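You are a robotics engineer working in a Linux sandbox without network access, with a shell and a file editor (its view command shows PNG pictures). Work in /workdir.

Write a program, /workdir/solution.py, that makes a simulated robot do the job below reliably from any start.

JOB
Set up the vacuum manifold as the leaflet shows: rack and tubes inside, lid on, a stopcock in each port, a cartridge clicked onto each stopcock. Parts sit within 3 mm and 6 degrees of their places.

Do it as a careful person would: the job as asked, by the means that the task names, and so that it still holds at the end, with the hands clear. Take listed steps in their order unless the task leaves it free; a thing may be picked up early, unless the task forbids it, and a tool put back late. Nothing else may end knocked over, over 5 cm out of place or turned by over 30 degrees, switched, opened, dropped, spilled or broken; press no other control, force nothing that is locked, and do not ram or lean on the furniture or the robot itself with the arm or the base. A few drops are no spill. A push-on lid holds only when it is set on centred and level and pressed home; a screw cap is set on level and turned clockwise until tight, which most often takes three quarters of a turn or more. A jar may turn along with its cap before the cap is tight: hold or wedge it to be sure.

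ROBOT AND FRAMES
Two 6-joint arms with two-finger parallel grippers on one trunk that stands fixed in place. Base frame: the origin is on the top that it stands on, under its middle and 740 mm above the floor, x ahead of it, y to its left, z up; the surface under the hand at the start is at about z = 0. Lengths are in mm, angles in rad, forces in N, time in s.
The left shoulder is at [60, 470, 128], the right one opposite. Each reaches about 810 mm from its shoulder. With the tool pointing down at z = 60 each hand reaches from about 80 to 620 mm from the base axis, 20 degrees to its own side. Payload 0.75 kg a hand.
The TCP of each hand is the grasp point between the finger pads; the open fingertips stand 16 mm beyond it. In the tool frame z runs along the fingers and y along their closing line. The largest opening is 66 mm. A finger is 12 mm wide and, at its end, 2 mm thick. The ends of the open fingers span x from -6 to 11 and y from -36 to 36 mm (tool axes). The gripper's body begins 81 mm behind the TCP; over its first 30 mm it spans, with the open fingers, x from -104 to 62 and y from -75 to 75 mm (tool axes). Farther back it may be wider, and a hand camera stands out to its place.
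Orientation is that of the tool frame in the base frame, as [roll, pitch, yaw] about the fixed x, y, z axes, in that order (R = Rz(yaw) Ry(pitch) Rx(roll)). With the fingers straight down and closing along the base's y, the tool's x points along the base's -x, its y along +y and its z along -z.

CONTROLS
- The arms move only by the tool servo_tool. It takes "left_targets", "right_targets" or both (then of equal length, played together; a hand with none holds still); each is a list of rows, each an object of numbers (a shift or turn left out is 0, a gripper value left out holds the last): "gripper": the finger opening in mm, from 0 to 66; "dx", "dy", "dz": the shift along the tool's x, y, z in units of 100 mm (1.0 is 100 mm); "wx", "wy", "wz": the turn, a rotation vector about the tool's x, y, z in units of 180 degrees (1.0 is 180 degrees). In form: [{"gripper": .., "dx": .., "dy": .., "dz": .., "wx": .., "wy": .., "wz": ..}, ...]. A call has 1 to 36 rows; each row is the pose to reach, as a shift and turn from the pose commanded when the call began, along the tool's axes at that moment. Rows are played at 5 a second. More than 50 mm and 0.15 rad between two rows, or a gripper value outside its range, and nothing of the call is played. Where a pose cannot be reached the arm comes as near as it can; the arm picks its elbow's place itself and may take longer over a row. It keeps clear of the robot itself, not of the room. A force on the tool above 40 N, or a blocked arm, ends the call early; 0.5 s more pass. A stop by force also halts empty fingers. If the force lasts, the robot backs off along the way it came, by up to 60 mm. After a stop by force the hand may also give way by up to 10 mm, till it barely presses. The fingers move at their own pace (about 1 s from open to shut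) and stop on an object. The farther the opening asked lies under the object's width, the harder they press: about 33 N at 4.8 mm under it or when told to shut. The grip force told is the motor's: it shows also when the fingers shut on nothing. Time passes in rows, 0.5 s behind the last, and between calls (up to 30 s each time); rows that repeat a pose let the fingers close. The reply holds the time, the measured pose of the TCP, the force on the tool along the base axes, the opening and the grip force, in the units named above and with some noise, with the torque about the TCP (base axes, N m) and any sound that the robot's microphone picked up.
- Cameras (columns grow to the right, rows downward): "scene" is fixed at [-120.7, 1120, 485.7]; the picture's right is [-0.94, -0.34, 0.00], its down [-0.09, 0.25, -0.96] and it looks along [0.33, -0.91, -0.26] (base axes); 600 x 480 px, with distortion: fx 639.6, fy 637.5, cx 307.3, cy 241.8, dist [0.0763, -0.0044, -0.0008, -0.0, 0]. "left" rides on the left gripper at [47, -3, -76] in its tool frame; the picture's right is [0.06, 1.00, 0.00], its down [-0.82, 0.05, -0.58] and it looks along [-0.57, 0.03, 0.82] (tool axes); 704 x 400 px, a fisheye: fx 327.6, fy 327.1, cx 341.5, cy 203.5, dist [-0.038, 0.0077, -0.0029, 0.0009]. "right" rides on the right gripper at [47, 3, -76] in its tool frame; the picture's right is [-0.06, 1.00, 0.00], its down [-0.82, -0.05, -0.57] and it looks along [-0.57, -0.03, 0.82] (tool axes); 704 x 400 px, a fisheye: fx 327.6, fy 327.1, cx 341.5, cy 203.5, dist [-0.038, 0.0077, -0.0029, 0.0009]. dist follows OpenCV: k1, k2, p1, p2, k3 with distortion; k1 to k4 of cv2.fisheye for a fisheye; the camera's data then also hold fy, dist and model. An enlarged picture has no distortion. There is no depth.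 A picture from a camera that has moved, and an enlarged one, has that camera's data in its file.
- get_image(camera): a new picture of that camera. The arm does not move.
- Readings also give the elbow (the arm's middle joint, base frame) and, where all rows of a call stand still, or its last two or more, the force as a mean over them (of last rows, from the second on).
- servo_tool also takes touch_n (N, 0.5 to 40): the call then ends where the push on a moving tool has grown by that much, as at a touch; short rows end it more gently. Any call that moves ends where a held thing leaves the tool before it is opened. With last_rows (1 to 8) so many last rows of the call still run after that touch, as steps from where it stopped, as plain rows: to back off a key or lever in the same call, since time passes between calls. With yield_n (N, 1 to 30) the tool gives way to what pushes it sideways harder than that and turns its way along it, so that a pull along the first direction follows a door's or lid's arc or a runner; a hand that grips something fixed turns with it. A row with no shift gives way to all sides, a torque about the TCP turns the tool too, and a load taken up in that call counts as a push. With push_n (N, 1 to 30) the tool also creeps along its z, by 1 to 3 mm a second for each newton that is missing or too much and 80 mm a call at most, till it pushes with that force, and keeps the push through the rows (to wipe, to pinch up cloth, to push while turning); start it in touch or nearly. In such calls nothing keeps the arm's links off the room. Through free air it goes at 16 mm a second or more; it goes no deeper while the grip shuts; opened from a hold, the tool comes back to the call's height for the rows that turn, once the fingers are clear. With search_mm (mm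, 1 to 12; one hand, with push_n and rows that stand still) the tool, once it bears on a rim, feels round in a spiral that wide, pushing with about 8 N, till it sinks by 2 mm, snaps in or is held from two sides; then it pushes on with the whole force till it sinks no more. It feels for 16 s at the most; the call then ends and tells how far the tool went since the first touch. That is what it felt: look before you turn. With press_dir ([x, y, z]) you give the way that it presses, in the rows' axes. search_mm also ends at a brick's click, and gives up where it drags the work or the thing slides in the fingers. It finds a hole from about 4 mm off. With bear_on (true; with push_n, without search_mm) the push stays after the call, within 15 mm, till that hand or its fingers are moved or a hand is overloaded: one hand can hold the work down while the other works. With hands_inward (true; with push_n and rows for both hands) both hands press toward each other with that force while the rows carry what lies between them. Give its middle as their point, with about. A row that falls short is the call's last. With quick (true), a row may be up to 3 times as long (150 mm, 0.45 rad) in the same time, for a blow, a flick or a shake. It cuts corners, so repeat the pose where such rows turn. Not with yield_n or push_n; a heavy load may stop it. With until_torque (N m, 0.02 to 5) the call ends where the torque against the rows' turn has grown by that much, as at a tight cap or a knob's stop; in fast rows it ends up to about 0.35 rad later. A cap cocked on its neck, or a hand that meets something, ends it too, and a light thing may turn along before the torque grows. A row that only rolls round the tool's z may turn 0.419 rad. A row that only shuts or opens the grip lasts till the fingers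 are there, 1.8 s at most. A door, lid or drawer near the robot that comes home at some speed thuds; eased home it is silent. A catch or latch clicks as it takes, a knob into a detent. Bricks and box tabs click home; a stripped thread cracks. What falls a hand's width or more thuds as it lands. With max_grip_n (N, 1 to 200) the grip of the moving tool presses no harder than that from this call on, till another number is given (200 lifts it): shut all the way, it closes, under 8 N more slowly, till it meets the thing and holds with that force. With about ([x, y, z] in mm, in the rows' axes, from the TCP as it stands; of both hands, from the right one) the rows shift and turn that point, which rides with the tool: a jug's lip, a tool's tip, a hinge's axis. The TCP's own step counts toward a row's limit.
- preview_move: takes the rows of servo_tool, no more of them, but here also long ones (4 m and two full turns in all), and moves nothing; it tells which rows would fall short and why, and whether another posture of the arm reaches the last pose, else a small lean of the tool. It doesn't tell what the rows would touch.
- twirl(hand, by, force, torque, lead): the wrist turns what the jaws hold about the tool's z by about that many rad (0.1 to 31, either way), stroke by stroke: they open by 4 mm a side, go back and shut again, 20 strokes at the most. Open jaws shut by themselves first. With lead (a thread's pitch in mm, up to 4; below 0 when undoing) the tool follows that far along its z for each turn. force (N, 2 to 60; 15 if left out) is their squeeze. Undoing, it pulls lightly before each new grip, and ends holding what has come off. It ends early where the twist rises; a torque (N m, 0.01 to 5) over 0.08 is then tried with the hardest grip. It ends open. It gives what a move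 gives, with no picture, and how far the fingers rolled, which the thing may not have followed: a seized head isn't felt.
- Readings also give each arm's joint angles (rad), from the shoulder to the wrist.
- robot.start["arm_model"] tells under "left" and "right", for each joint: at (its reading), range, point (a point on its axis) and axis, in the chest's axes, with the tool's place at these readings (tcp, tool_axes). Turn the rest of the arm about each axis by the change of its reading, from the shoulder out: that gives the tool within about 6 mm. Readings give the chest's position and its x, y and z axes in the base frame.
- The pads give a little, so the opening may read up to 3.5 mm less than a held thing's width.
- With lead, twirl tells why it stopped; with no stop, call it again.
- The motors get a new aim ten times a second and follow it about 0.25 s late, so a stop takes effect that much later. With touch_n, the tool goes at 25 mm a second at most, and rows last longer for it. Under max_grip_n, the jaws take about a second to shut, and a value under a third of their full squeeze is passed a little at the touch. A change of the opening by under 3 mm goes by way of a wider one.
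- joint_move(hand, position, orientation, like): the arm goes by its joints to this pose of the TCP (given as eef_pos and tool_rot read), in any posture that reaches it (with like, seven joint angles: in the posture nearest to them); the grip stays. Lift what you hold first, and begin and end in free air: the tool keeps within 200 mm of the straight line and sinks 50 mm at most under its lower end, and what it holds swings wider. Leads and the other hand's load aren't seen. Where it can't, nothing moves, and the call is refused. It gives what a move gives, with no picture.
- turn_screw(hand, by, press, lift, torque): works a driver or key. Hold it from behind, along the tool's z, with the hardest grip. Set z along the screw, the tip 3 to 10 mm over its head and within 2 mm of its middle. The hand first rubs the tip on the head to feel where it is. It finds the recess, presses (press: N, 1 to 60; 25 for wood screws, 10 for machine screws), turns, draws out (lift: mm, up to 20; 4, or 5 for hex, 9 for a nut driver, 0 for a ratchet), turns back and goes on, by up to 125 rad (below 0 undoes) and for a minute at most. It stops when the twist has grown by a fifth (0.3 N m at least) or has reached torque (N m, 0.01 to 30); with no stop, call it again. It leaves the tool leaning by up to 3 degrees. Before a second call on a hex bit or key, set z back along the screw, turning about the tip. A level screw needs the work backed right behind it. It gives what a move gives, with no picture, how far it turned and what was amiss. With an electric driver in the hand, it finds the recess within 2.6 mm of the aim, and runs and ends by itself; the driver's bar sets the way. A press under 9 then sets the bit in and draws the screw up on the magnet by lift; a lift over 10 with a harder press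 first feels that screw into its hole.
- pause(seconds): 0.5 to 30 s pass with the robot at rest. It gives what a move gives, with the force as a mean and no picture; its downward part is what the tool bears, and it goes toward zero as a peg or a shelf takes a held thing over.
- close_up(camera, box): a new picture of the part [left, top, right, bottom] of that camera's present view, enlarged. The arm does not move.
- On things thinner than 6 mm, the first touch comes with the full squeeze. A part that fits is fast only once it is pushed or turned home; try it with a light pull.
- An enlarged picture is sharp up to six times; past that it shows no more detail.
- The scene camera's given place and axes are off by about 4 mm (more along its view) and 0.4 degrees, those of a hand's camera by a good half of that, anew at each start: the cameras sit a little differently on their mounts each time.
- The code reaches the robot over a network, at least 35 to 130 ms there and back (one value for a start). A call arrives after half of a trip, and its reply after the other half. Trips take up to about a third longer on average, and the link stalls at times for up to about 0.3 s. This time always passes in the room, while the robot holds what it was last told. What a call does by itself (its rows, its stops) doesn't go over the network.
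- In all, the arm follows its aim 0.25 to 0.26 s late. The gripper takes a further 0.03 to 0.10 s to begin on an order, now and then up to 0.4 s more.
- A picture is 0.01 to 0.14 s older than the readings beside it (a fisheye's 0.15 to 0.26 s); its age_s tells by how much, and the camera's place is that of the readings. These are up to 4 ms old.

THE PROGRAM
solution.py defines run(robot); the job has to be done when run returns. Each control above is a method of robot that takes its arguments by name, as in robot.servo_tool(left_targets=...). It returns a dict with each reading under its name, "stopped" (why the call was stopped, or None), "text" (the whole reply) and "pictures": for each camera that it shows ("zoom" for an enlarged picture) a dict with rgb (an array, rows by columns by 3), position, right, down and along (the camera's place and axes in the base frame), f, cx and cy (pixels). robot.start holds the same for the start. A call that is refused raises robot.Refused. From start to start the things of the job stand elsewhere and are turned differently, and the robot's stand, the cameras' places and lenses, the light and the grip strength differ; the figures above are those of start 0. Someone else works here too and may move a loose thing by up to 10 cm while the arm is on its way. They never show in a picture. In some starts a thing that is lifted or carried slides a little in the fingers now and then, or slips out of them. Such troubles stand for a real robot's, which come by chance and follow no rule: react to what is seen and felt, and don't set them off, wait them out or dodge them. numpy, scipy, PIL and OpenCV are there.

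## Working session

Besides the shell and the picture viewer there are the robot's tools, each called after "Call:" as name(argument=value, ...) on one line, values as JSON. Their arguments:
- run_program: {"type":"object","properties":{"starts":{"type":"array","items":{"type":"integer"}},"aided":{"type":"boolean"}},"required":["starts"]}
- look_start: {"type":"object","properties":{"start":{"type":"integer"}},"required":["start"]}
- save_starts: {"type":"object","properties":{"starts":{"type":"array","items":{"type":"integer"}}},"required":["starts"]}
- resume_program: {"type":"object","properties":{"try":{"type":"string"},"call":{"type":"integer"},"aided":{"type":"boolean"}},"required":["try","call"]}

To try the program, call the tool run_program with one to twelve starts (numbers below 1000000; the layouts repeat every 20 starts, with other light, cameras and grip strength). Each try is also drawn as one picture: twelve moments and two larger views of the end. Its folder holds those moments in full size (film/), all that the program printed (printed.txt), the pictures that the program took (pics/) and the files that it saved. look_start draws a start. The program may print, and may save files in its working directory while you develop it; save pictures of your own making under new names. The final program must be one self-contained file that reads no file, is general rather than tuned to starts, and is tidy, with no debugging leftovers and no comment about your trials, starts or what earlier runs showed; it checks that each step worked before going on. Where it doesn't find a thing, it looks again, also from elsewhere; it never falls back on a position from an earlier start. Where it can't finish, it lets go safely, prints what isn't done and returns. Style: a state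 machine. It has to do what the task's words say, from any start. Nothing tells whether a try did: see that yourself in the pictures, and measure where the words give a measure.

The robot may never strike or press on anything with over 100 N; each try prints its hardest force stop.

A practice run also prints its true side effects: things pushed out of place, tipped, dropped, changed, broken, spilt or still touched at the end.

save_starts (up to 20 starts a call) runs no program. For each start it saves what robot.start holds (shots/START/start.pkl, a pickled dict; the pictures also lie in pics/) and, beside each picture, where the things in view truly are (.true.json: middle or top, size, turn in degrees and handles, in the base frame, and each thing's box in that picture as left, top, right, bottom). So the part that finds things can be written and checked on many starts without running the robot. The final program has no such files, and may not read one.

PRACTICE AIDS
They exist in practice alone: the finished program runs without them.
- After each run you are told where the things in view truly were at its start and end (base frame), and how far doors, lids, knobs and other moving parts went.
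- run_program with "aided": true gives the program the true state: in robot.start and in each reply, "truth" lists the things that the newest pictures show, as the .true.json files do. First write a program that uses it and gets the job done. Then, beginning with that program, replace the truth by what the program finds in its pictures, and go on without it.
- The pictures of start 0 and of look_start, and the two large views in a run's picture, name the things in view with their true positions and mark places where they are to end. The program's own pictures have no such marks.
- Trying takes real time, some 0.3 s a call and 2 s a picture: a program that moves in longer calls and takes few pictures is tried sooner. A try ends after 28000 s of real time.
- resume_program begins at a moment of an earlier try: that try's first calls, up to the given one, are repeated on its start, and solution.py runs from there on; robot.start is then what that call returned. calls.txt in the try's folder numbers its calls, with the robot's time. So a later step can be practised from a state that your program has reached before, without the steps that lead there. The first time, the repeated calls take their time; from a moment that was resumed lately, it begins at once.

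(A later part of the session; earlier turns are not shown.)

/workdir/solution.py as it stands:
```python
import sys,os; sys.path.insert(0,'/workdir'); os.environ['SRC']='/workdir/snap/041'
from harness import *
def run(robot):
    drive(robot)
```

```bash
cd /workdir; cat src/b_mod.py src/d_filter.py src/g_plan.py
```

```text
# ---------------------------------------------------------------- the things (origins at bottom centre)

BIG = ('tube tray', 'parts tray', 'rack', 'lid', 'tank', 'leaflet')
ROUND = ('tube', 'cartridge')
SLOTS = (-82, -52, -22, 22, 52, 82)
OPEN = 66
BARS = (19, 104)
LEAN = turned(X, 60 * DEG)  # the leaflet's


def tray(*bars):
    rims = [slab(2.3, 122.4, 2.6, 10.6, 'dark', False, (x, 0)) for x in (-161.7, 161.7)]
    rims += [slab(159.4, 2.3, 2.6, 10.6, 'dark', False, (0, y)) for y in (-120.1, 120.1)]
    return [slab(160.5, 119, 0, 4, 'dark', False), *rims, *bars]


def printed(left, bottom, width, height, paint, slant=0., depths=(0, .5)):
    """A patch on the leaflet."""
    shear = np.eye(4)
    shear[1, 0] = slant
    return Block((0, 0, depths[0]), (width, height, depths[1]), paint, False, on=LEAN @ pose((left, bottom, 0)) @ shear)


SHAPES = {
    'tank': [slab(112, 46, 3, 14.5, 'dark', False), slab(108, 42, 0, 3, 'dark', False),
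             *(slab(112, 5, 14.5, 121, 'glass', False, (0, y)) for y in (-41, 41)),
             *(slab(5, 36, 14.5, 121, 'glass', False, (x, 0)) for x in (-107, 107)),
             Rod((-86, -46, 30), (-86, -52, 30), 6.8, 'brass'), Rod((-86, -52, 30), (-86, -66, 30), 3.1, 'brass'),
             Rod((86, -46, 40), (86, -58, 40), 16.4, 'white'), Block((-42, -46.3, 4.5), (42, -46, 13), 'white', False)],
    'rack': [slab(99, 33, 0, 4, 'blue'), slab(99, 13.6, 4, 9.5, 'blue'), slab(99, 20, 50, 55, 'blue'),
             *(slab(2, 11.2, 9.5, 50, 'blue', at=(x, 0)) for x in (-97, 0, 97)), slab(7.8, 6.8, 55, 96, 'blue'),
             *(disc(8.5, z, 'blue', (x, 0)) for x in SLOTS for z in (9.5, 55))],
    'tube': [post(8, 0, 90, 'white'), disc(7, 90, 'white')],
    'lid': [slab(101, 35, 0, 8, 'white', False), slab(111.8, 45.8, 8, 16, 'white'), slab(7.6, 15.5, 16, 40, 'white'),
            *(post(7.75, 16, 29.7, 'metal', (False, True), (x, 0)) for x in SLOTS),
            *(disc(4.4, 29.7, 'pale', (x, 0)) for x in SLOTS)],
    'stopcock': [post(2.9, 0, 11, 'cream', (True, False)), post(6.2, 11, 36.9, 'cream'), disc(3.2, 36.9, 'pale'),
                 Rod((0, 7.5, 18), (0, -8.6, 18), 4, 'red'), Block((-1.4, -13.9, 12), (1.4, -8.6, 23.9), 'red', False)],
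    'cartridge': [post(2.15, 0, 8, 'white', (True, False)), post(7.8, 8, 54, 'white', (True, False)),
                  post(7.82, 54, 66, 'green'), post(7.8, 66, 72, 'white', (False, False)), post(10, 72, 74, 'white')],
    'tube tray': tray(*(slab(16, 90, 4, 36, at=(x, 0)) for x in BARS)),
    'parts tray': tray(slab(11, 112, 4, 18, at=(BARS[0], 0)), slab(13, 112, 4, 31, at=(BARS[1], 0)),
                       *(disc(r, z, 'hole', (x, y)) for r, z, x in zip((3.45, 8.4), (18, 31), BARS)
                         for y in range(-95, 96, 38))),
    'leaflet': [printed(-210, 1, 420, 302, 'white', 0, (-3, 0)), printed(-198, 279, 268, 19, 'pale'),
                printed(109, 50, 92, 39, 'pale'),
                *(printed(x, y, 11, 22, 'dark') for x, y in (
                    (-201, 249), (-97, 249), (6, 249), (109, 249), (-200, 114), (-97, 114))),
                *(printed(*patch, -.25) for patch in (
                    (-198, 172, 93, 61, 'grey'), (-95, 172, 93, 61, 'pale'), (8, 172, 93, 61, 'pale'),
                    (111, 168, 93, 75, 'pale'), (-196, 31, 91, 60, 'pale'), (-85, 27, 73, 48, 'pale'),
                    (7, 38, 92, 62, 'grey')))],
}
SEATS = {  # in the leaflet's order: the owner, the places on it, how deep the part goes in
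    'rack': ('tank', [(0, 0, 14.5)], 106.5),
    'tube': ('rack', [(x, 0, 4) for x in SLOTS], 51),
    'lid': ('tank', [(0, 0, 114)], 7),
    'stopcock': ('lid', [(x, 0, 18.8) for x in SLOTS], 11),
    'cartridge': ('stopcock', [(0, 0, 28.7)], 8.2)}
STATIONS = {  # where a part can stand to be gripped anew
    'tube': ('tube tray', [(x, y, 4) for x in BARS for y in (-62, 0, 62)], 32),
    'stopcock': ('parts tray', [(BARS[0], y, 7) for y in range(-95, 96, 38)], 11),
    'cartridge': ('parts tray', [(BARS[1], y, 4) for y in range(-95, 96, 38)], 27)}
POLE = [post(50, 0, 115), Rod((-10, 0, 110), (-298, 0, 1000), 26)]


@lru_cache(None)
def bounds(kind):
    corners = np.concatenate([solid.corners for solid in SHAPES[kind]])
    return Block(corners.min(0), corners.max(0))


def fingers(gap, length, base, tip, end=16):
    """Both fingers in the tool frame, from their sections (x0, y0, x1, y1) beyond the jaw's face."""
    def section(corners, side):
        y0, y1 = sorted(side * (gap / 2 + y) for y in corners[1::2])
        return corners[0], y0, corners[2], y1
    return [Block((*section(base, side)[:2], 16 - length), (*section(base, side)[2:], end), 'dark', False,
                  section(tip, side)) for side in (-1, 1)]


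SHAPES['fingertips'] = fingers(OPEN, 20, (-9, 1.8, 11.7, 11.5), (-1.5, -.1, 8.4, 1.5))


def jaws(gap):
    """All of the hand that its camera has in view."""
    return (fingers(gap, 62, (-26, 3.5, 22, 27), (-2, 0, 8.5, 2))
            + fingers(gap, 80, (-45, 8, 26, 52), (-25, 5, 22, 36), -41))


# ---------------------------------------------------------------- an arm's kinematics (single or stacked)

SHOULDERS = {'left': (60, 470, 128), 'right': (60, -470, 128)}
LINKS = ((0, 0, 0), (0, 0, 0), (60, 0, 300), (0, 0, 300), (0, 0, 0), (0, 0, 0))
AXES = np.array([Z, Y, Y, Z, Y, Z])
HAND = 199.7
LOWEST = np.array([-2.9, -1.7, .42, -2.9, .25, -2.9])
HIGHEST = np.array([2.9, 1.15, 2.7, 2.9, 2.15, 2.9])


def frames(side, q):
    """The frame behind each joint, and last the tool's."""
    T, out = pose(SHOULDERS[side]), []
    for i, (link, axis) in enumerate(zip(LINKS, AXES)):
        T = T @ pose(link, np.multiply.outer(q[..., i], axis))
        out.append(T)
    return np.array(out + [T @ pose(HAND * Z)])


def jacobian(side, q):
    F = frames(side, q)
    axes = np.einsum('nij,nj->ni', F[:6, :3, :3], AXES)
    return np.c_[np.cross(axes, F[6, :3, 3] - F[:6, :3, 3]), axes].T


def joints(side, T):
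    """The elbow-up joint angles for a tool pose; beyond its length the arm is stretched out."""
    wrist = place(T, -HAND * Z) - SHOULDERS[side]
    upper, fore, bend = norm(LINKS[2]), norm(LINKS[3]), np.arctan2(LINKS[2][0], LINKS[2][2])
    cos = (norm(wrist) ** 2 - upper ** 2 - fore ** 2) / (2 * upper * fore)
    elbow = np.arccos(np.clip(cos, -1, 1))
    lean = np.arctan2(norm(wrist[..., :2]), wrist[..., 2]) - np.arctan2(fore * np.sin(elbow), upper + fore * cos)
    M = turned(Y, -lean - elbow) @ turned(Z, -heading(wrist)) @ T
    return np.stack([heading(wrist), lean - bend, elbow + bend, heading(M[..., 2]),
                     np.arccos(np.clip(M[..., 2, 2], -1, 1)), np.arctan2(M[..., 2, 1], -M[..., 2, 0])], -1)


def within(q):
    return ((q > LOWEST) & (q < HIGHEST)).all(-1)


# ---------------------------------------------------------------- the filter

def spread(shift, degrees):
    """The covariance of a step."""
    return np.diag(np.r_[np.broadcast_to(shift, 3), np.broadcast_to(degrees, 3) * DEG] ** 2)


def loosely(kind, T, shift, degrees):
    """The covariance of a step that takes a part at T about its middle; a round part's spin is left out."""
    moved = twice(T) @ lever(-bounds(kind).corners.mean(0))
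    return moved @ spread(shift, (degrees, degrees, degrees * (kind not in ROUND))) @ moved.T


def lever(arm):
    """Maps a body's step at one point to its step at another, arm away."""
    return np.eye(6) - np.kron([[0, 1], [0, 0]], skew(arm))


def twice(T):
    return np.kron(np.eye(2), T[:3, :3])


class Node:
    """A pose on a parent's (or on the table), with six uncertain numbers in the filter."""

    def __init__(self, world, parent, local, doubt):
        self.world, self.parent, self.local, self.first = world, parent, local, (local, doubt)
        self.rows = slice(len(world.P), len(world.P) + 6)
        world.P = np.pad(world.P, (0, 6))
        world.nodes.append(self)
        self.blur(doubt)

    @property
    def pose(self):
        return self.parent.pose @ self.local if self.parent else self.local

    def slope(self):
        """How the filter's numbers nudge this pose."""
        J, above = np.zeros((6, len(self.world.P))), np.eye(4)
        if self.parent:
            above = self.parent.pose
            J = lever(above[:3, :3] @ self.local[:3, 3]) @ self.parent.slope()
        J[:, self.rows] += twice(above)
        return J

    def seen_from(self, frame):
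        """This pose in another node's frame, and its slope."""
        if frame is None:
            return self.pose, self.slope()
        A, B = frame.pose, self.pose
        return inverse(A) @ B, twice(A).T @ (self.slope() - lever(B[:3, 3] - A[:3, 3]) @ frame.slope())

    def expected(self, frame):
        M, J = self.seen_from(frame)
        return M, J @ self.world.P @ J.T

    def correct(self, step):
        self.local = nudged(self.local, step)

    def blur(self, doubt):
        self.world.P[self.rows, self.rows] += doubt

    def attach(self, parent, doubt):
        """From now on it rides on that parent."""
        self.local, J = self.seen_from(parent)
        self.parent, P = parent, self.world.P
        P[self.rows] = J @ P
        P[:, self.rows] = P @ J.T
        self.blur(doubt)

    def reset(self, parent, local, doubt):
        self.parent, self.local = parent, local
        self.world.P[self.rows], self.world.P[:, self.rows] = 0, 0
        self.blur(doubt)

    def observe(self, frame, M, H, pull=0, floor=0):
        """Takes in that this pose is M in that frame, with information H; floor is what no measure resolves."""
        P, applied = self.world.P, np.zeros(len(self.world.P))
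        for _ in range(2):
            now, J = self.seen_from(frame)
            gain = P @ J.T @ np.linalg.inv(np.eye(6) + H @ (J @ P @ J.T + floor))
            total = gain @ (H @ (between(now, M) + J @ applied) + pull)
            for node in self.world.nodes:
                node.correct((total - applied)[node.rows])
            applied = total
        P -= gain @ H @ J @ P
        P[:] = (P + P.T) / 2


PLAY = {  # how far a seated part can be from its place, with a spin of 0 where that does not show
    'rack': spread((2, 2, .1), (.05, .05, 1)), 'tube': spread((.5, .5, .3), (.7, .7, 0)),
    'lid': spread((.7, .7, .2), (.1, .1, .3)), 'stopcock': spread((.2, .2, .3), (.6, .6, 6)),
    'cartridge': spread((.2, .2, .3), (.6, .6, 0))}


class Thing(Node):
    def __init__(self, world, kind, parent, local, doubt):
        super().__init__(world, parent, local, doubt)
        self.kind, self.solids, self.box = kind, SHAPES[kind], bounds(kind)
        self.seat, self.misses, self.clicked, self.settled = None, 0, False, False

    @property
    def middle(self):
        return place(self.pose, self.box.corners.mean(0))

    @property
    def corners(self):
        return carry(self.pose, self.box.corners)

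    @property
    def base(self):
        """The lowest thing of the stack that it is part of."""
        return self.parent.base if isinstance(self.parent, Thing) else self

    def distance(self, points):
        return self.box.distance(carry(inverse(self.pose), points))

    def leeway(self):
        """The covariance of a shift that it may have had unseen."""
        if self.settled:
            return PLAY[self.kind]
        if self.kind in BIG and not self.seat and not isinstance(self.parent, Arm):
            return spread((3, 3, .1), (.05, .05, 2))
        return loosely(self.kind, self.local, 5 if self.kind in BIG else 3, 400 / self.box.size)

    def jostle(self):
        """A seated part may shift within its play."""
        if self.settled:
            self.blur(PLAY[self.kind] / 9)

    def settle(self, local):
        """Takes in that it is down in its seat, at about this pose on its parent."""
        self.observe(self.parent, local, np.linalg.pinv(PLAY[self.kind]))
        self.settled = True


# ---------------------------------------------------------------- keeping clear

ROOM = [Block((-900, -900, -99), (999, 999, 0)), *POLE,
        *(solid for x, y, _ in SHOULDERS.values() for solid in (
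            post(118, 0, 100, at=(x, y)), post(72, 0, 170, at=(x, y)), slab(82, 72, 0, 92, at=(x - 120, y))))]
ELSEWHERE = {'left': Block((-900, -900, 0), (999, -330, 2000)), 'right': Block((-900, 330, 0), (999, 999, 2000))}
LIMBS = ((1, Rod((0, 0, 0), (0, 0, 300), 30)), (2, Rod((0, 0, 0), (0, 0, 270), 20)))
BALLS = np.array([  # frame, x, y, z, radius
    *((6, 0, y, -85, 29) for y in (-54, -18, 18, 54)), (6, 47, 0, -78, 21), (6, -88, 0, -122, 29),
    (6, -55, 0, -125, 29), (6, 0, 0, -130, 40), (6, 0, 0, -165, 38), (6, 0, 0, -200, 38),
    *((2, 0, 0, z, 34) for z in range(50, 300, 50)), (2, 0, 0, 0, 55),
    *((1, 0, 0, z, 32) for z in (150, 200, 250, 300))], float)


@lru_cache(64)
def finger_balls(gap):
    back = np.array([1, 4, 8, 13, 20, 30, 42, 58])
    return np.array([(6, 3.45 - .1 * d + across * (5 + .3 * d - r), side * (gap / 2 + .07 * d + r), 16 - d, r)
                     for d, r in zip(back, .8 + .2 * back) for across in (-1, 0, 1) for side in (-1, 1)])


@lru_cache(None)
def lattice(box):
    return grid(*(np.linspace(a, b, int((b - a) / 25) + 2) for a, b in zip(*box.corners[[0, -1]])))


def clearance(arm, q, gap, skip=(), load=None):
    """For each set of joint angles: the room round the arm and its load (30 at most), and their lowest height."""
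    balls = np.r_[BALLS, finger_balls(gap)]
    if load:
        balls = np.r_[balls, [(6, *point, 0) for point in carry(load.local, lattice(load.box))]]
    F = frames(arm.side, q)
    points = np.concatenate([carry(F[i], balls[balls[:, 0] == i, 1:4]) for i in (6, 2, 1)], 1)
    radii = np.concatenate([balls[balls[:, 0] == i, 4] for i in (6, 2, 1)])
    lowest = (points[..., 2] - radii)[:, :-4].min(1)
    room = np.full(points.shape[:2], 30.)
    for i, limb in LIMBS:
        hand = carry(inverse(F[i]), points[:, :7]).reshape(-1, 3)
        room[:, :7] = np.minimum(room[:, :7], limb.distance(hand).reshape(-1, 7) - radii[:7] + 12)
    points, radii, room = points.reshape(-1, 3), np.tile(radii, len(q)), room.ravel()
    groups = [(np.eye(4), solid, [solid]) for solid in ROOM + arm.world.walls() + [ELSEWHERE[arm.side]]]
    groups += [(thing.pose, thing.box, thing.solids) for thing in arm.world.things
               if thing not in skip and not isinstance(thing.parent, Arm)]
    reach = np.ascontiguousarray(np.r_[points.T - radii, -points.T - radii])
    for T, box, solids in groups:
        corners = carry(T, box.corners)
        near = np.flatnonzero((reach < np.r_[corners.max(0), -corners.min(0)][:, None] + 30).all(0))
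        local = carry(inverse(T), points[near])
        for solid in solids if len(near) else ():
            if not (isinstance(solid, Rod) and solid.length < .1):
                room[near] = np.minimum(room[near], solid.distance(local) - radii[near])
    return np.c_[room.reshape(len(q), -1).min(1), lowest]


def route(arm, goal, care=1.):
    """A clear joint path to the goal, or None; near its ends it needs little more room than they have."""
    ends = np.array([arm.q, goal])
    T, rooms = frames(arm.side, ends)[6], clearance(arm, ends, arm.gap, load=arm.held)

    def roomy(q):
        away = norm(frames(arm.side, q)[6, :, None, :3, 3] - T[:, :3, 3])
        wanted = np.minimum((rooms - 1 / care + care * away[..., None] * (.08, .35)).min(1),
                            (18 * care, arm.world.clutter * care))
        return (clearance(arm, q, arm.gap, load=arm.held) > wanted).all(1)

    @lru_cache(None)
    def clear(i, j):
        return roomy(dense(arm.side, stops[[i, j]], 12, .1)).all()

    shifts = [pose(up * Z - back * end[:3, 2]) @ end
              for end in T for up, back in grid((0, 50, 120, 200), (0, 70, 150))[1:]]
    raised = [np.r_[q[0], lean, elbow, q[3:]]
              for q in ends for lean, elbow in ((-.3, 1.5), (-.1, .9), (q[1] - .4, q[2]))]
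    detours = RANDOM.normal(np.linspace(*ends, 20) - (0, .4, 0, 0, 0, 0), .3)
    stops = np.r_[joints(arm.side, np.array(shifts)), raised, detours]
    stops = stops[within(stops)]
    stops = np.r_[ends, stops[roomy(stops)]] if len(stops) else ends
    lengths = norm((stops[:, None] - stops) * (2, 2, 2, 1, 1, .5)) + .1
    for _ in range(120):
        before, way = dijkstra(lengths, indices=1, return_predecessors=True)[1], [0]
        while way[-1] not in (1, -9999):
            way.append(before[way[-1]])
        if way[-1] != 1:
            break
        legs = sorted(zip(way, way[1:]), key=min)
        blocked = next((leg for leg in legs if not clear(*sorted(leg))), None)
        if blocked is None:
            return stops[way[1:]]
        lengths[blocked] = lengths[blocked[::-1]] = np.inf
    return None


def viewpoints(arm, targets, distance, yaws, tilts, aside):
    """Joint angles at which the camera has the targets that far away, and that far aside of the tool's z."""
    T = pointing(yaws, tilts)
    T[:, :3, 3] = targets - place(T, arm.mount[:3, 3] + distance * np.array([-np.sin(aside), 0, np.cos(aside)]))
    q = joints(arm.side, T)
    q = q[within(q)]
    return q[(clearance(arm, q, OPEN, load=arm.held) > (20, arm.world.clutter)).all(1)] if len(q) else q
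```

```bash
cd /workdir; cat src/a_geo.py src/c_vis.py
```

```text
"""Sets up the vacuum manifold: rack, tubes, lid, stopcocks, cartridges, in that order.

Things are found by fitting the edges of simple solid models to hand-camera close-ups. One Kalman
filter holds their poses together with the arms' joint errors and the cameras' mounting errors.
A state machine (class Job) takes each part through look, grasp, carry, align, insert and check.
Lengths are in mm, angles in rad, forces in N.
"""
import itertools
from collections import Counter, namedtuple
from contextlib import suppress
from functools import lru_cache

import cv2
import numpy as np
from scipy.optimize import linear_sum_assignment
from scipy.sparse.csgraph import dijkstra

DEG = np.pi / 180
X, Y, Z = np.eye(3)
CROSS = np.cross(np.eye(3), np.eye(3)[:, None]).reshape(3, 9)
RANDOM = np.random.default_rng(0)


class Trouble(Exception):
    """A step did not work."""


# ---------------------------------------------------------------- poses (single or stacked)

def norm(v):
    return np.sqrt(np.einsum('...i,...i->...', v, v))


def unit(v):
    v = np.asarray(v, float)
    return v / (norm(v)[..., None] + 1e-12)


def skew(v):
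    return (np.asarray(v, float) @ CROSS).reshape(*np.shape(v), 3)


def pose(shift=(0, 0, 0), turn=(0, 0, 0)):
    """The pose with this origin and rotation vector."""
    shift, turn = np.broadcast_arrays(np.asarray(shift, float), np.asarray(turn, float))
    angle, axis = norm(turn)[..., None, None], unit(turn)
    T = np.zeros(shift.shape[:-1] + (4, 4))
    T[..., :3, :3] = (np.cos(angle) * np.eye(3) + np.sin(angle) * skew(axis)
                      + (1 - np.cos(angle)) * axis[..., None] * axis[..., None, :])
    T[..., :3, 3], T[..., 3, 3] = shift, 1
    return T


def turned(axis, angle):
    return pose(turn=np.multiply.outer(angle, axis))


def inverse(T):
    return np.linalg.inv(T)


def carry(T, points):
    return np.asarray(points, float) @ np.swapaxes(T[..., :3, :3], -1, -2) + T[..., None, :3, 3]


def place(T, point):
    return T[..., :3, :3] @ np.asarray(point, float) + T[..., :3, 3]


def nudged(T, step):
    """T shifted by step[:3] and turned about its own origin by step[3:], both in the outer axes."""
    step = np.asarray(step, float)
    out = pose(turn=step[..., 3:]) @ T
    out[..., :3, 3] = T[..., :3, 3] + step[..., :3]
    return out


def between(A, B):
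    """The step that nudges A to B."""
    return np.r_[B[:3, 3] - A[:3, 3], cv2.Rodrigues(B[:3, :3] @ A[:3, :3].T)[0].ravel()]


def scatter(S, shape):
    return RANDOM.multivariate_normal(np.zeros(6), S, shape, check_valid='ignore')


def heading(v):
    return np.arctan2(v[..., 1], v[..., 0])


def grid(*axes):
    return np.array(list(itertools.product(*axes)), float)


def pointing(yaw, tilt):
    """The tool turned fingers down and back towards yaw; tilt > 0 swings the fingers that way."""
    return turned(Z, yaw) @ turned(Y, np.pi - np.asarray(tilt))


# ---------------------------------------------------------------- solids

PAINT = {  # brightness, red - green, yellow - blue: against the table top
    'white': (.25, 0, 0), 'metal': (.05, 0, 0), 'pale': (-.1, 0, 0), 'grey': (-.35, 0, 0), 'dark': (-1, 0, 0),
    'hole': (-1.5, 0, 0), 'blue': (-.4, -.25, -.5), 'green': (-.5, -.45, .1), 'red': (-.4, .65, .37),
    'cream': (.05, .06, .17), 'brass': (-.2, .25, .6)}


class Block:
    """A box in the frame `on`; with top = (x0, y0, x1, y1) it tapers to that rectangle."""

    def __init__(self, low, high, paint='dark', creases=True, top=None, on=np.eye(4)):
        self.paint, self.creases = paint, creases
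        ends = [(low[0], low[1], high[0], high[1]), top or (low[0], low[1], high[0], high[1])]
        c = carry(on, [[[(ends[k][2 * i], ends[k][2 * j + 1], (low[2], high[2])[k]) for k in (0, 1)]
                        for j in (0, 1)] for i in (0, 1)])
        self.corners, self.size = c.reshape(-1, 3), max(np.subtract(high, low))
        faces = [np.take(c, side, axis) for axis in range(3) for side in (0, 1)]
        normals = unit([np.cross(f[1, 0] - f[0, 0], f[0, 1] - f[0, 0]) for f in faces])
        middles = np.array([f.mean((0, 1)) for f in faces])
        self.normals = normals * np.sign(((middles - self.corners.mean(0)) * normals).sum(1))[:, None]
        self.levels = (middles * self.normals).sum(1)
        self.rims = [(np.take(np.take(c, j, b), i, a), 2 * a + i, 2 * b + j)
                     for a, b in ((0, 1), (0, 2), (1, 2)) for i in (0, 1) for j in (0, 1)]

    def edges(self, eye, step):
        """Runs of (points, tangents, outward directions) on the edges that face the eye."""
        facing = self.normals @ eye > self.levels
        for (a, b), f, g in self.rims:
            if facing[f] != facing[g] or (facing[f] and self.creases):
                n = int(norm(b - a) / step + .7)
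                along = (np.arange(n)[:, None] + .5) / max(n, 1)
                yield a + along * (b - a), unit(b - a) + 0 * along, self.normals[f] + self.normals[g] + 0 * along

    def hit(self, eye, rays, shrink):
        """Where eye + t * ray enters the solid."""
        slope = self.normals @ rays.T + 1e-12
        t = (self.levels - shrink - self.normals @ eye)[:, None] / slope
        enter, leave = np.where(slope < 0, t, -np.inf).max(0), np.where(slope > 0, t, np.inf).min(0)
        return np.where((enter < leave) & (leave > 0), enter, np.inf)

    def distance(self, points):
        out = self.normals @ points.T - self.levels[:, None]
        out = np.maximum(out[0::2], out[1::2])
        return np.sqrt((np.maximum(out, 0) ** 2).sum(0)) + np.minimum(out.max(0), 0)


class Rod:
    """A cylinder from a to b; ends tells which of its two circles show as edges."""

    def __init__(self, a, b, radius, paint='dark', ends=(True, True)):
        self.a, self.b, self.radius, self.paint, self.ends = np.array(a, float), np.array(b, float), radius, paint, ends
        self.length, self.axis = norm(self.b - self.a), unit(self.b - self.a)
        u = unit(np.cross(self.axis, Y if abs(self.axis[1]) < .9 else X))
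        self.across = np.array([u, np.cross(self.axis, u)])
        self.corners = np.concatenate([end + radius * self.ring(8) for end in (self.a, self.b)])

    def ring(self, n):
        angle = (np.arange(n) + .5) * 2 * np.pi / n
        return np.c_[np.cos(angle), np.sin(angle)] @ self.across

    def edges(self, eye, step):
        ring, flat = self.ring(max(int(2 * np.pi * self.radius / step), 4)), self.length < .1
        for end, out, shows in zip((self.a, self.b), (-self.axis, self.axis), self.ends):
            if shows:
                seen = ring[((ring @ (eye - end) > self.radius) & (not flat)) | (out @ (eye - end) > 0)]
                yield end + self.radius * seen, np.cross(self.axis, seen), seen + out * (not flat)
        aside = (eye - self.a) @ self.across.T @ self.across
        if not flat and norm(aside) > self.radius:
            n, cos = int(self.length / step + .7), self.radius / norm(aside)
            along = (np.arange(n)[:, None] + .5) / max(n, 1)
            for side in (-1, 1):
                out = unit(aside) * cos + side * np.cross(self.axis, unit(aside)) * np.sqrt(1 - cos * cos)
                yield self.a + self.radius * out + along * (self.b - self.a), self.axis + 0 * along, out + 0 * along

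    def hit(self, eye, rays, shrink):
        start, aside, slope = self.across @ (eye - self.a), rays @ self.across.T, rays @ self.axis + 1e-12
        a, b = (aside * aside).sum(1) + 1e-12, aside @ start
        square = b * b - a * (start @ start - (self.radius - shrink) ** 2)
        root, inset = np.sqrt(np.maximum(square, 0)), min(shrink, self.length / 3)
        caps = (np.array([[inset], [self.length - inset]]) - self.axis @ (eye - self.a)) / slope
        enter, leave = np.maximum((-b - root) / a, caps.min(0)), np.minimum((-b + root) / a, caps.max(0))
        return np.where((square > 0) & (enter < leave) & (leave > 0), enter, np.inf)

    def distance(self, points):
        u, v, w = np.r_[self.across, [self.axis]] @ (points - self.a).T
        out, past = np.hypot(u, v) - self.radius, np.abs(w - self.length / 2) - self.length / 2
        return np.hypot(np.maximum(out, 0), np.maximum(past, 0)) + np.minimum(np.maximum(out, past), 0)


def slab(x, y, z0, z1, paint='dark', creases=True, at=(0, 0)):
    return Block((at[0] - x, at[1] - y, z0), (at[0] + x, at[1] + y, z1), paint, creases)


def post(radius, z0, z1, paint='dark', ends=(True, True), at=(0, 0)):
    return Rod((*at, z0), (*at, z1), radius, paint, ends)


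def disc(radius, z, paint='hole', at=(0, 0)):
    return post(radius, z - .02, z + .04, paint, (False, True), at)


def first_hit(solids, eye, points, shrink=0.):
    """How far along each sight line to the points the first opaque solid comes."""
    return np.min([s.hit(eye, points - eye, shrink) for s in solids if s.paint != 'glass'], 0)


def shade(solids, eye, points):
    """The colour along each sight line, paler for each pane of glass in front."""
    t, glass = np.array([s.hit(eye, points - eye, 0) for s in solids]), np.array([s.paint == 'glass' for s in solids])
    first, paints = t[~glass].min(0), np.array([PAINT[s.paint] for s in solids if s.paint != 'glass'])
    return paints[t[~glass].argmin(0)] * (np.isfinite(first) * .55 ** (t[glass] < first).sum(0))[:, None]


def outline(solids, eye, step):
    """Visible edge points with their tangents, outward directions and the colour step going inward."""
    runs = [run for solid in solids for run in solid.edges(eye, step)]
    points, tangents, out = (np.concatenate(column) for column in zip(*runs))
    side = unit(np.cross(tangents, points - eye))
    side *= np.where((side * out).sum(1) < 0, -1, 1)[:, None]
    seen = first_hit(solids, eye, points, .1) > 1 - .15 / norm(points - eye)
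    points, tangents, side = points[seen], tangents[seen], side[seen]
    contrast = np.subtract(*np.split(shade(solids, eye, np.r_[points - .3 * side, points + .3 * side]), 2))
    contrast[norm(contrast[:, 1:]) > .2, 0] = 0
    return points, tangents, side, contrast


# ---------------------------------------------------------------- pictures and edge fitting

def sample(image, pixels):
    flat = pixels.reshape(-1, 2).astype(np.float32)
    rows = np.concatenate([flat, np.zeros((-len(flat) % 512, 2), np.float32)]).reshape(-1, 512, 2)
    out = cv2.remap(image, rows, None, cv2.INTER_LINEAR, borderMode=cv2.BORDER_REPLICATE)
    return out.reshape(-1, 3)[:len(flat)].reshape(pixels.shape[:-1] + (3,))


def response(step, contrast):
    """How well a measured colour step agrees with the expected one; weak ones may go either way."""
    size = np.sqrt((step * step) @ np.float32([1, 2, 2]))
    signed = (step * unit(contrast).astype(np.float32)).sum(-1)
    sure = (np.abs(contrast[..., 0]) > .3) | (norm(contrast[..., 1:]) > .2)
    return np.where(sure, signed, np.maximum(signed, .7 * size))


@lru_cache(None)
def template(kind, direction):
    """A few edge points of that kind as seen from that direction, favouring the ones that stand out."""
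    box = bounds(kind)
    points, _, side, contrast = outline(SHAPES[kind], box.corners.mean(0) + 350 * unit(direction), box.size / 35)
    worth = np.cumsum(np.minimum(norm(contrast), .5) + .06)
    return np.float32([points, side, contrast])[:, np.searchsorted(worth, (np.arange(56) + .5) / 56 * worth[-1])]


class Picture:
    """A close-up. Poses handed to its methods are in the camera's frame."""

    def __init__(self, data, arm):
        self.arm, self.f, self.middle = arm, data['f'], np.array([data['cx'], data['cy']])
        rgb = cv2.GaussianBlur(np.asarray(data['rgb'], np.float32), (0, 0), .8)
        plain = rgb[::6, ::6].reshape(-1, 3)
        plain = plain[(plain.min(1) > 40) & (plain.max(1) < np.minimum(250, 1.35 * plain.min(1)))]
        white = np.median(plain / plain.mean(1, keepdims=True), 0) if len(plain) > 200 else np.ones(3)
        mix = np.array([[1 / 3, 1 / 3, 1 / 3], [1, -1, 0], [.5, .5, -1]]) / white
        self.levels = [cv2.transform(rgb, mix)]
        for _ in range(4):
            self.levels.append(cv2.pyrDown(self.levels[-1]))
        self.free = np.zeros(rgb.shape[:2], bool)
        self.free[3:-3, 3:-3] = True
        self.apart = self.free.copy()  # from the fingers

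    def pixels(self, points):
        return points[..., :2] * (self.f / np.maximum(points[..., 2:], 2)) + self.middle.astype(points.dtype)

    def rays(self, pixels):
        flat = (np.asarray(pixels, float) - self.middle) / self.f
        return unit(np.concatenate([flat, np.ones_like(flat[..., :1])], -1))

    def depths(self, solids, M, margin):
        """How far away these solids, grown by the margin, are at each pixel."""
        (rows, columns), back = self.free.shape, inverse(M)
        rays = self.rays(np.mgrid[2:columns:4, 2:rows:4].T)
        depths = first_hit(solids, back[:3, 3], carry(back, rays.reshape(-1, 3)), -margin)
        return cv2.resize(depths.reshape(rays.shape[:2]), (columns, rows), interpolation=cv2.INTER_NEAREST)

    def shows(self, pixels, apart=False):
        rows, columns = self.free.shape
        at = np.clip(pixels[..., 1], 0, rows - 1).astype(int), np.clip(pixels[..., 0], 0, columns - 1).astype(int)
        return (self.apart if apart else self.free)[at]

    def coloured(self, paint):
        light, red, yellow = np.moveaxis(self.levels[0], -1, 0)
        red, yellow = red / (light + 15), yellow / (light + 15)
        return self.free & {'red': (red > .42) & (red > 1.15 * yellow), 'green': (red < -.27) & (yellow > -.12)}[paint]

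    def specks(self, channel, least, most):
        """How each pixel's colour differs from those round it, and sight lines to the highest peaks in that channel."""
        colour = self.levels[0] / (self.levels[0][..., :1] + 15)
        tint = (cv2.GaussianBlur(colour, (0, 0), 1) - cv2.GaussianBlur(colour, (0, 0), 7)) * self.free[..., None]
        height = tint[..., channel]
        highest = height == cv2.dilate(height, np.ones((5, 5)))
        peaks = np.argwhere(highest & (height > least) & (colour[..., channel] > least))
        return tint, self.rays(peaks[np.argsort(-height[tuple(peaks.T)])[:most], ::-1])

    def blobs(self, paint):
        """Sight lines to the patches of that colour, with their solid angles."""
        _, _, stats, middles = cv2.connectedComponentsWithStats(self.coloured(paint).astype(np.uint8))
        return [(ray, area * ray[2] ** 3 / self.f ** 2)
                for ray, area in zip(self.rays(middles[1:]), stats[1:, 4]) if area >= 6]

    def support(self, kind, poses, blur, plain):
        """Each pose's evidence for that kind's edges, from blur mm to both sides; plain weighs uncoloured edges."""
        eyes = unit(-np.einsum('nji,nj->ni', poses[:, :3, :3], place(poses, bounds(kind).corners.mean(0))))
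        keys, which = np.unique(np.round(eyes * 3.5).astype(int), axis=0, return_inverse=True)
        points, side, contrast = np.stack([template(kind, tuple(key)) for key in keys], 1)[:, which.ravel()]
        level = int(np.clip(np.log2(blur * self.f / max(np.median(poses[:, 2, 3]), 50)) + .3, 0, len(self.levels) - 1))
        poses = poses.astype(np.float32)
        inner, outer = (self.pixels((points + sign * np.float32(blur) * side) @ poses[:, :3, :3].transpose(0, 2, 1)
                                    + poses[:, None, :3, 3]) for sign in (-1, 1))
        a, b = (sample(self.levels[level], at / 2 ** level) for at in (inner, outer))
        evidence = response((a - b) / ((a + b)[..., :1] / 2 + 15), contrast)
        vivid = norm(contrast[..., 1:]) > .2
        shows = self.shows(inner) & self.shows(outer)
        evidence = np.tanh(evidence / np.where(vivid, .4, np.clip(blur / 10, .08, .25))) * shows
        weights = np.where(vivid, 1, plain)
        return (evidence * weights).sum(1) / (weights.sum(1) + 3)

    def sift(self, kind, poses, S, blurs, pivot=(0, 0, 0), plain=1., keep=30):
        """Keeps the best supported poses and scatters new ones round them, ever more finely; best first."""
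        for blur, finer in zip(blurs, blurs[1:]):
            best = poses[np.argsort(-self.support(kind, poses, blur, plain))[:keep]]
            steps = scatter(S * (finer / blurs[0]) ** 2, (12, len(best)))
            poses = np.r_[best, (nudged(best @ pose(pivot), steps) @ pose(np.negative(pivot))).reshape(-1, 4, 4)]
        return poses[np.argsort(-self.support(kind, poses, blurs[-1], plain))]


class Fit:
    """Draws a model's edges onto those in the picture, from the pose M and within the prior (M0, S)."""

    def __init__(self, picture, edges, M, M0, S, reaches):
        self.M, self.count, self.matched, self.least, self.colour, self.merit, self.surprise = M, 0, 0, 0, 0, 0, 0
        stiffness = np.linalg.inv(S + 1e-8 * np.eye(6))
        fineness = max(1, .13 * picture.f / M[2, 3])
        for reach in (int(reach * fineness) for reach in reaches):
            points, tangents, side, contrast = edges(self.M)
            arms = points @ self.M[:3, :3].T
            seen = arms + self.M[:3, 3]
            at = picture.pixels(seen)
            keep = picture.shows(at)
            if keep.sum() < 8:
                return
            arms, seen, at = arms[keep], seen[keep], at[keep]
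            contrast = contrast[keep] * picture.shows(at, True)[:, None]
            along = unit(picture.pixels(seen + .1 * tangents[keep] @ self.M[:3, :3].T) - at)
            across = along[:, ::-1] * [-1, 1]
            outward = picture.pixels(seen + .1 * side[keep] @ self.M[:3, :3].T) - at
            across *= np.where((outward * across).sum(1) < 0, -1, 1)[:, None]
            offsets, strength = self.peaks(picture, at, along, across, contrast, reach + 2)
            slope = np.c_[across, -(across * seen[:, :2]).sum(1) / seen[:, 2]] * picture.f / seen[:, 2:]
            J = np.c_[slope, np.cross(arms, slope)]
            step, rows, astray = np.zeros(6), np.arange(len(J)), between(M0, self.M)
            for scale in np.geomspace(reach, max(reach / 3, .7), 4):
                weights = strength / (1 + ((offsets - (J @ step)[:, None]) / scale) ** 2) ** 2
                best = weights.argmax(1)
                weighted = J.T * weights[rows, best] * (.15 / scale ** 2)
                self.H, pull = weighted @ J, weighted @ offsets[rows, best]
                step = np.linalg.solve(self.H + stiffness, pull - stiffness @ astray)
            self.M, self.pull = nudged(self.M, step), pull - self.H @ step
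        tolerance = max(1.1, .25 * picture.f / self.M[2, 3])
        good = (np.abs(offsets[rows, best] - J @ step) < tolerance) & (strength[rows, best] > 0)
        bright, plain = norm(contrast[:, 1:]) > .35, np.clip(norm(contrast), .1, .3)
        self.count, self.matched = len(J), np.average(good, weights=plain)
        whole, found = ((J.T * (plain * these)) @ J + 5 * stiffness for these in (1, good))
        self.least = np.linalg.eigvals(np.linalg.solve(whole, found)).real.min()  # share matched in the worst direction
        self.colour = good[bright].mean() if bright.sum() > 5 else self.matched
        self.merit = (good * np.sqrt(strength[rows, best])).sum() / (len(J) + 10) * (1 + .3 * self.least)
        astray = between(M0, self.M)
        self.surprise = astray @ stiffness @ astray

    def sound(self):
        return self.matched > .55 and self.colour > .45 and self.least > .15 and self.surprise < 30

    @staticmethod
    def peaks(picture, at, along, across, contrast, reach):
        """The candidate edges on a short line across each model edge: offsets in pixels, and weights."""
        line = at[:, None] + np.arange(-reach - 2, reach + 3)[:, None] * across[:, None]
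        profile = sum(sample(picture.levels[0], line + d * along[:, None]) for d in (-1.5, 0, 1.5)) / 3
        step = (profile[:, :-2] - profile[:, 2:]) / (profile[..., :1].mean(1, keepdims=True) + 15)
        r = response(step, contrast[:, None]) * picture.shows(line[:, 1:-1])
        a, b, c = r[:, :-2], r[:, 1:-1], r[:, 2:]
        peak = (b > a) & (b >= c) & (b > np.clip(3.5 * np.median(np.abs(np.diff(step[..., 0]))), .01, .025))
        offsets = np.arange(-reach, reach + 1) + peak * .5 * (a - c) / np.where(peak, a - 2 * b + c, 1)
        b = b * peak
        return offsets, np.clip(b / .2, 0, 1) ** .7 * np.sqrt(b / (b.max(1, keepdims=True) + 1e-6))
```

```bash
cd /workdir; cat harness.py | head -120; cat summ.sh snap.sh; grep -v "TEXT.*head pan" runs/041_start202/log.txt | cut -c1-220 | sed -n 1,110p
```

```text
from dv import *
import dv,traceback
real_print=print
class Spy:
    verbose=False
    def __init__(s,robot,log,n=0): s.r=robot;s.start=robot.start;s.n=n;s.log=log;s.t=0;s.last=robot.start
    def __getattr__(s,k):
        f=getattr(s.r,k)
        if not callable(f) or k=='Refused': return f
        def call(**kw):
            r=f(**kw);s.n+=1;s.t=r.get('time_s',s.t);s.last=r
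            if r.get('stopped'): s.log('    STOP '+str(r['stopped'])[:150])
            if k=='servo_tool':
                side='left' if 'left_targets' in kw else 'right';s.log(f"      {s.n} {len(kw[side+'_targets'])}r f{r1(r[side+'_contact_force'])} z{r[side+'_eef_pos'][2]}") if s.verbose else None
            odd=[l for l in r['text'].splitlines() if l.strip() and not l.startswith(('left','right','chest','time'))]
            if odd and k!='close_up': s.log(f'    TEXT {s.n} '+' | '.join(odd)[:200])
            if k=='close_up' and 'truth' in r: pickle.dump(r['truth'],open(f'st/t{Recorder.me.n:03d}.pkl','wb'))
            return r
        return call
_track=World.track
def track(self,pic,th,*a,**k):
    self.lastfit=None;r=_track(self,pic,th,*a,**k);f=self.lastfit;self.lastfit=None
    if r is not None and f and hasattr(Recorder,'me'): Recorder.me.notes.append(f"{th.kind[:5] if ' ' not in th.kind else th.kind[0]+'T'}{'*'*isinstance(th.parent,Arm)}{'+' if r else '-'}{f.matched*10:.0f}"+('' if r else f'(c{f.colour:.1f}l{f.least:.1f}s{f.surprise:.0f})'))
    return r
_locate=World.locate
def locate(self,*a,**k):
    f=_locate(self,*a,**k);self.lastfit=max(f,self.lastfit,key=lambda f:f.merit) if getattr(self,'lastfit',None) else f;return f
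World.track=track;World.locate=locate
_adopt=World.adopt
def adopt(self,pic,kind,f):
    _adopt(self,pic,kind,f)
    if hasattr(Recorder,'me'): Recorder.me.notes.append(f'NEW:{kind[:5]}{f.matched*100:.0f}')
World.adopt=adopt
def r1(v): return '('+' '.join(f'{x:.1f}' for x in v)+')'
def drive(robot,resume=None,stop=lambda job,name:False,hook=None):
    out=open('log.txt','w',buffering=1);log=lambda s:real_print(s,file=out);spy=Spy(robot,log);dv.print=lambda s:log('!! '+s)
    if resume: job,name,spy.n=restore(resume,spy);state=getattr(job,name)
    if not resume: job=Job(spy);state=job.begin
    rec=Recorder(job);rec.notes=[];job.log=None
    if hook: state=hook(job,spy,log) or state
    while state:
        name=state.__name__;rec.save(f'c{spy.n:04d}',(job,name,spy.n));n0,p0=spy.n,rec.n;rec.notes.clear()
        if stop(job,name): break
        if name=='choose' and not resume and not hasattr(rec,'found'):
            rec.found=1;pickle.dump([(t.kind,t.pose) for t in job.world.things],open('world.pkl','wb'));log('FOUND '+str([len(job.world.all(k)) for k in COUNTS])+str({k:[int(x) for x in v] for k,v in job.world.seams.items()}))
        def wrapped(state=state):
            try: return state()
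            except (Trouble,robot.Refused): raise
            except Exception: log(traceback.format_exc());raise
        wrapped.__name__=name;cpu=time.process_time()
        try: state=job.step(wrapped)
        except Exception: real_print(traceback.format_exc()[-400:]);state=None
        m=job.move;o=f'c{n0} p{p0} {spy.t:.0f}s {name} '
        if m and name=='choose': o+=f'== {m.part.kind} at {r1(m.part.middle)} {m.arm.side} cost {m.cost:.1f} tilt {np.arccos(-m.grip[2,2])/DEG:.0f} seat {r1(m.seat.local[:3,3])}{"" if m.seat.final else " RELAY"} '
        if m and name in('approach','close_in','grasp','lift'): 
            d=between(inverse(m.grip),m.part.seen_from(m.arm)[0]);o+=f'{r1(d[:3])}{r1(d[3:]/DEG)} gap {m.arm.gap:.1f} '
        if m and name in('carry','align','insert','right','lay','press','release','check'): d=job.astray();o+=f'{r1(d[:3])}{r1(d[3:]/DEG)} '
        if time.process_time()-cpu>5: o+=f'cpu{time.process_time()-cpu:.0f} '
        log(o+' '.join(rec.notes))
    rec.save('end',job)
    real_print('cpu',round(time.process_time()),[len(job.seated(k)) for k in SEATS],'troubles',sum(v for k,v in job.count.items() if k[0]=='trouble'))
    return job,spy
#!/bin/bash
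for d in runs/$1_start*; do echo "== $d jm $(grep -c joint_move $d/calls.txt)"; grep -n '!!\|Traceback' $d/log.txt | cut -c1-130; done
#!/bin/bash
# snap.sh NNN : freeze the sources and make the dev solution use them
rm -rf /workdir/snap/$1; mkdir -p /workdir/snap; cp -r /workdir/src /workdir/snap/$1
cat > /workdir/solution.py <<EOT
import sys,os; sys.path.insert(0,'/workdir'); os.environ['SRC']='/workdir/snap/$1'
from harness import *
def run(robot):
    drive(robot)
EOT
c0 p0 3s begin 
c2 p0 7s survey finge*+8 NEW:tube 85 NEW:parts79 NEW:rack90 NEW:tank77
c5 p1 19s survey finge*-5(c0.5l0.1s1) tank+8 pT+6 tT+8 rack+9 NEW:leafl70
c8 p2 24s survey finge*+10 tank+8 pT+8 rack+8 NEW:lid88
c10 p3 35s survey finge*+7 rack+9 tT+8
c13 p4 44s survey finge*-5(c0.5l0.3s0) lid+8 tank+9 pT+8
c16 p5 50s survey tT+7 leafl+7
c19 p6 56s survey pT+6 leafl+7
c22 p7 60s survey lid+8 tank+8 pT+7
c24 p8 70s survey rack+9 tank+8 tT+8 leafl+8
c27 p9 73s survey leafl+7
c29 p10 80s survey lid+9 pT+8
c32 p11 84s survey tank+8 rack+9 lid+8 tT+9
c34 p12 94s search tank+10
c37 p13 100s search 
c40 p14 103s search lid+9
c43 p16 109s search lid+10
c45 p17 113s search 
c47 p18 120s search cartr-5(c0.5l0.4s0) stopc+9
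c51 p20 128s search 
c54 p21 132s search stopc+7 cartr+6
c56 p22 135s search stopc+7 lid+7
c58 p23 140s search cartr+8 stopc+7
c60 p24 140s search 
FOUND [1, 1, 1, 1, 1, 1, 6, 5, 6]{0: [740, 744, 740, 744, 742, 744, 744], -90: [639, 637, 639, 637]}
c60 p24 140s choose 
c60 p24 145s inspect tank-2(c0.0l0.1s8) pT+8 lid+8 rack+6
c62 p25 145s choose 
c62 p25 148s inspect tank-2(c0.0l0.0s9) lid+8 pT+8 rack+7
c64 p26 148s choose == rack at (249.4 270.4 52.2) left cost 3.5 tilt 15 seat (0.0 0.0 14.5) 
c64 p26 163s approach (0.5 -0.7 69.7)(0.1 -0.0 -0.1) gap 26.0 rack+7
c69 p27 166s close_in (0.7 -0.1 24.0)(0.1 0.2 -0.1) gap 26.0 rack+7
c71 p28 171s grasp (-0.3 -0.1 -0.0)(0.1 0.1 0.2) gap 14.8 
c73 p28 176s lift (0.2 0.1 -0.2)(0.0 0.0 0.1) gap 14.8 rack*+8
c75 p29 184s carry (-118.7 -128.7 179.7)(3.8 36.6 23.9) rack*+9 tank-2(c0.1l0.1s1) rack*+8 tank-2(c0.2l0.1s5)
c79 p31 236s find_owner cpu8 rack*+8 rack*+8 rack*+8 rack*-7(c0.4l0.4s0) lid+8 tT+9 rack*+6 rack*+6 rack*+7 lid+9 rack*+6 rack*-6(c0.4l0.4s0) lid+9 rack*-6(c0.4l0.4s3) tT-1(c0.1l0.1s0) tT-2(c0.2l0.1s0)
c104 p43 236s give_up 
c104 p43 237s recover 
c105 p43 242s lift (-81.8 42.2 257.6)(0.3 -35.0 -12.2) gap 14.8 rack-3(c0.3l0.0s4) rack-4(c0.5l0.0s3)
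!! carry: no clear way for the left arm
c108 p45 242s carry (-218.1 -292.4 -14.6)(0.0 -0.0 -143.5) 
c108 p45 244s recover 
c109 p45 249s lift (-99.5 44.2 304.0)(0.2 -35.0 -11.9) gap 14.8 rack-4(c0.5l0.0s6) rack-3(c0.5l0.0s6)
!! carry: no clear way for the left arm
c112 p47 250s carry (-218.1 -292.4 -14.6)(0.0 -0.0 -143.5) 
c113 p47 251s recover 
c114 p47 256s lift (-111.4 42.8 351.7)(0.3 -34.6 -12.1) gap 14.8 rack-4(c0.5l0.0s4) rack-4(c0.4l0.0s8)
!! carry: no clear way for the left arm
c117 p49 258s carry (-218.1 -292.4 -14.6)(0.0 -0.0 -143.5) 
c118 p49 259s recover 
c119 p49 263s lift (-163.3 50.3 347.9)(1.3 -37.4 -10.4) gap 14.8 rack-4(c0.6l0.0s10) rack-3(c0.4l0.0s9)
!! carry: no clear way for the left arm
c122 p51 265s carry (-218.1 -292.4 -14.6)(0.0 -0.0 -143.5) 
c123 p51 266s recover 
c124 p51 271s lift (-161.6 29.2 340.3)(4.0 -36.3 -9.1) gap 14.8 rack-4(c0.6l0.0s10) rack-5(c0.6l0.0s10)
!! carry: no clear way for the left arm
c127 p53 273s carry (-218.1 -292.4 -14.6)(0.0 -0.0 -143.5) 
c128 p53 274s recover 
c129 p53 278s lift (-163.6 9.6 331.5)(6.6 -35.6 -7.6) gap 14.8 rack-3(c0.4l0.0s7) rack-2(c0.1l0.1s4)
!! carry: no clear way for the left arm
c132 p55 280s carry (-218.1 -292.4 -14.6)(0.0 -0.0 -143.5) 
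c133 p55 281s recover 
c134 p55 286s lift (-162.2 -8.4 320.1)(9.3 -34.5 -5.5) gap 14.8 rack-2(c0.1l0.0s7) rack-2(c0.2l0.1s2)
!! carry: no clear way for the left arm
c137 p57 301s carry (-218.1 -292.4 -14.6)(0.0 -0.0 -143.5) pT-1(c0.1l0.1s0) cartr-2(c0.0l0.1s4)
c141 p58 302s recover 
c142 p58 307s lift (-76.3 -154.7 -456.3)(-15.3 -137.5 17.3) gap 14.8 
!! carry: no clear way for the left arm
c145 p60 308s carry (-218.1 -292.4 -14.6)(0.0 -0.0 -143.5) 
c146 p60 309s recover 
c147 p60 314s lift (-118.3 -157.4 -483.5)(-15.2 -137.3 17.0) gap 14.8 
!! carry: no clear way for the left arm
c150 p62 318s carry (-218.1 -292.4 -14.6)(0.0 -0.0 -143.5) 
c153 p63 319s recover 
c154 p63 323s lift (65.2 -221.9 -317.0)(14.9 166.5 -54.1) gap 14.8 leafl-4(c0.4l0.0s0) leafl-3(c0.3l0.1s0)
!! carry: no clear way for the left arm
c157 p65 325s carry (-218.1 -292.4 -14.6)(0.0 -0.0 -143.5) 
c158 p65 326s recover 
c159 p65 330s lift (54.3 -248.7 -357.6)(15.0 166.3 -53.8) gap 14.8 
!! carry: no clear way for the left arm
c162 p67 332s carry (-218.1 -292.4 -14.6)(0.0 -0.0 -143.5) 
c163 p67 333s recover 
c164 p67 337s lift (42.0 -274.1 -397.4)(15.3 166.4 -53.6) gap 14.8 
!! carry: no clear way for the left arm
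c167 p69 339s carry (-218.1 -292.4 -14.6)(0.0 -0.0 -143.5) 
c168 p69 340s recover 
c169 p69 344s lift (31.6 -300.6 -438.7)(15.0 166.1 -53.5) gap 14.8 
!! carry: no clear way for the left arm
c172 p71 346s carry (-218.1 -292.4 -14.6)(0.0 -0.0 -143.5) 
c173 p71 347s recover 
c174 p71 351s lift (22.7 -327.0 -477.1)(14.7 166.0 -53.7) gap 14.8 
!! carry: no clear way for the left arm
c177 p73 352s carry (-218.1 -292.4 -14.6)(0.0 -0.0 -143.5) 
c178 p73 353s recover 
c179 p73 358s lift (12.5 -353.2 -516.5)(14.5 166.0 -53.8) gap 14.8 
!! carry: no clear way for the left arm
c182 p75 359s carry (-218.1 -292.4 -14.6)(0.0 -0.0 -143.5) 
c183 p75 360s recover 
c184 p75 365s lift (-31.6 -357.6 -542.2)(-17.6 -169.8 53.2) gap 14.8 
!! carry: no clear way for the left arm
c187 p77 366s carry (-218.1 -292.4 -14.6)(0.0 -0.0 -143.5) 
c188 p77 367s recover 
c189 p77 372s lift (-87.1 -341.1 -546.4)(-21.1 -162.4 48.3) gap 14.8 
!! carry: no clear way for the left arm
c192 p79 373s carry (-218.1 -292.4 -14.6)(0.0 -0.0 -143.5) 
c193 p79 373s give_up 
c193 p79 374s recover 
c194 p79 379s lift (-138.9 -322.9 -549.2)(-23.7 -155.6 43.8) gap 14.8 
!! carry: no clear way for the left arm
c197 p81 380s carry (-218.1 -292.4 -14.6)(0.0 -0.0 -143.5) 
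```

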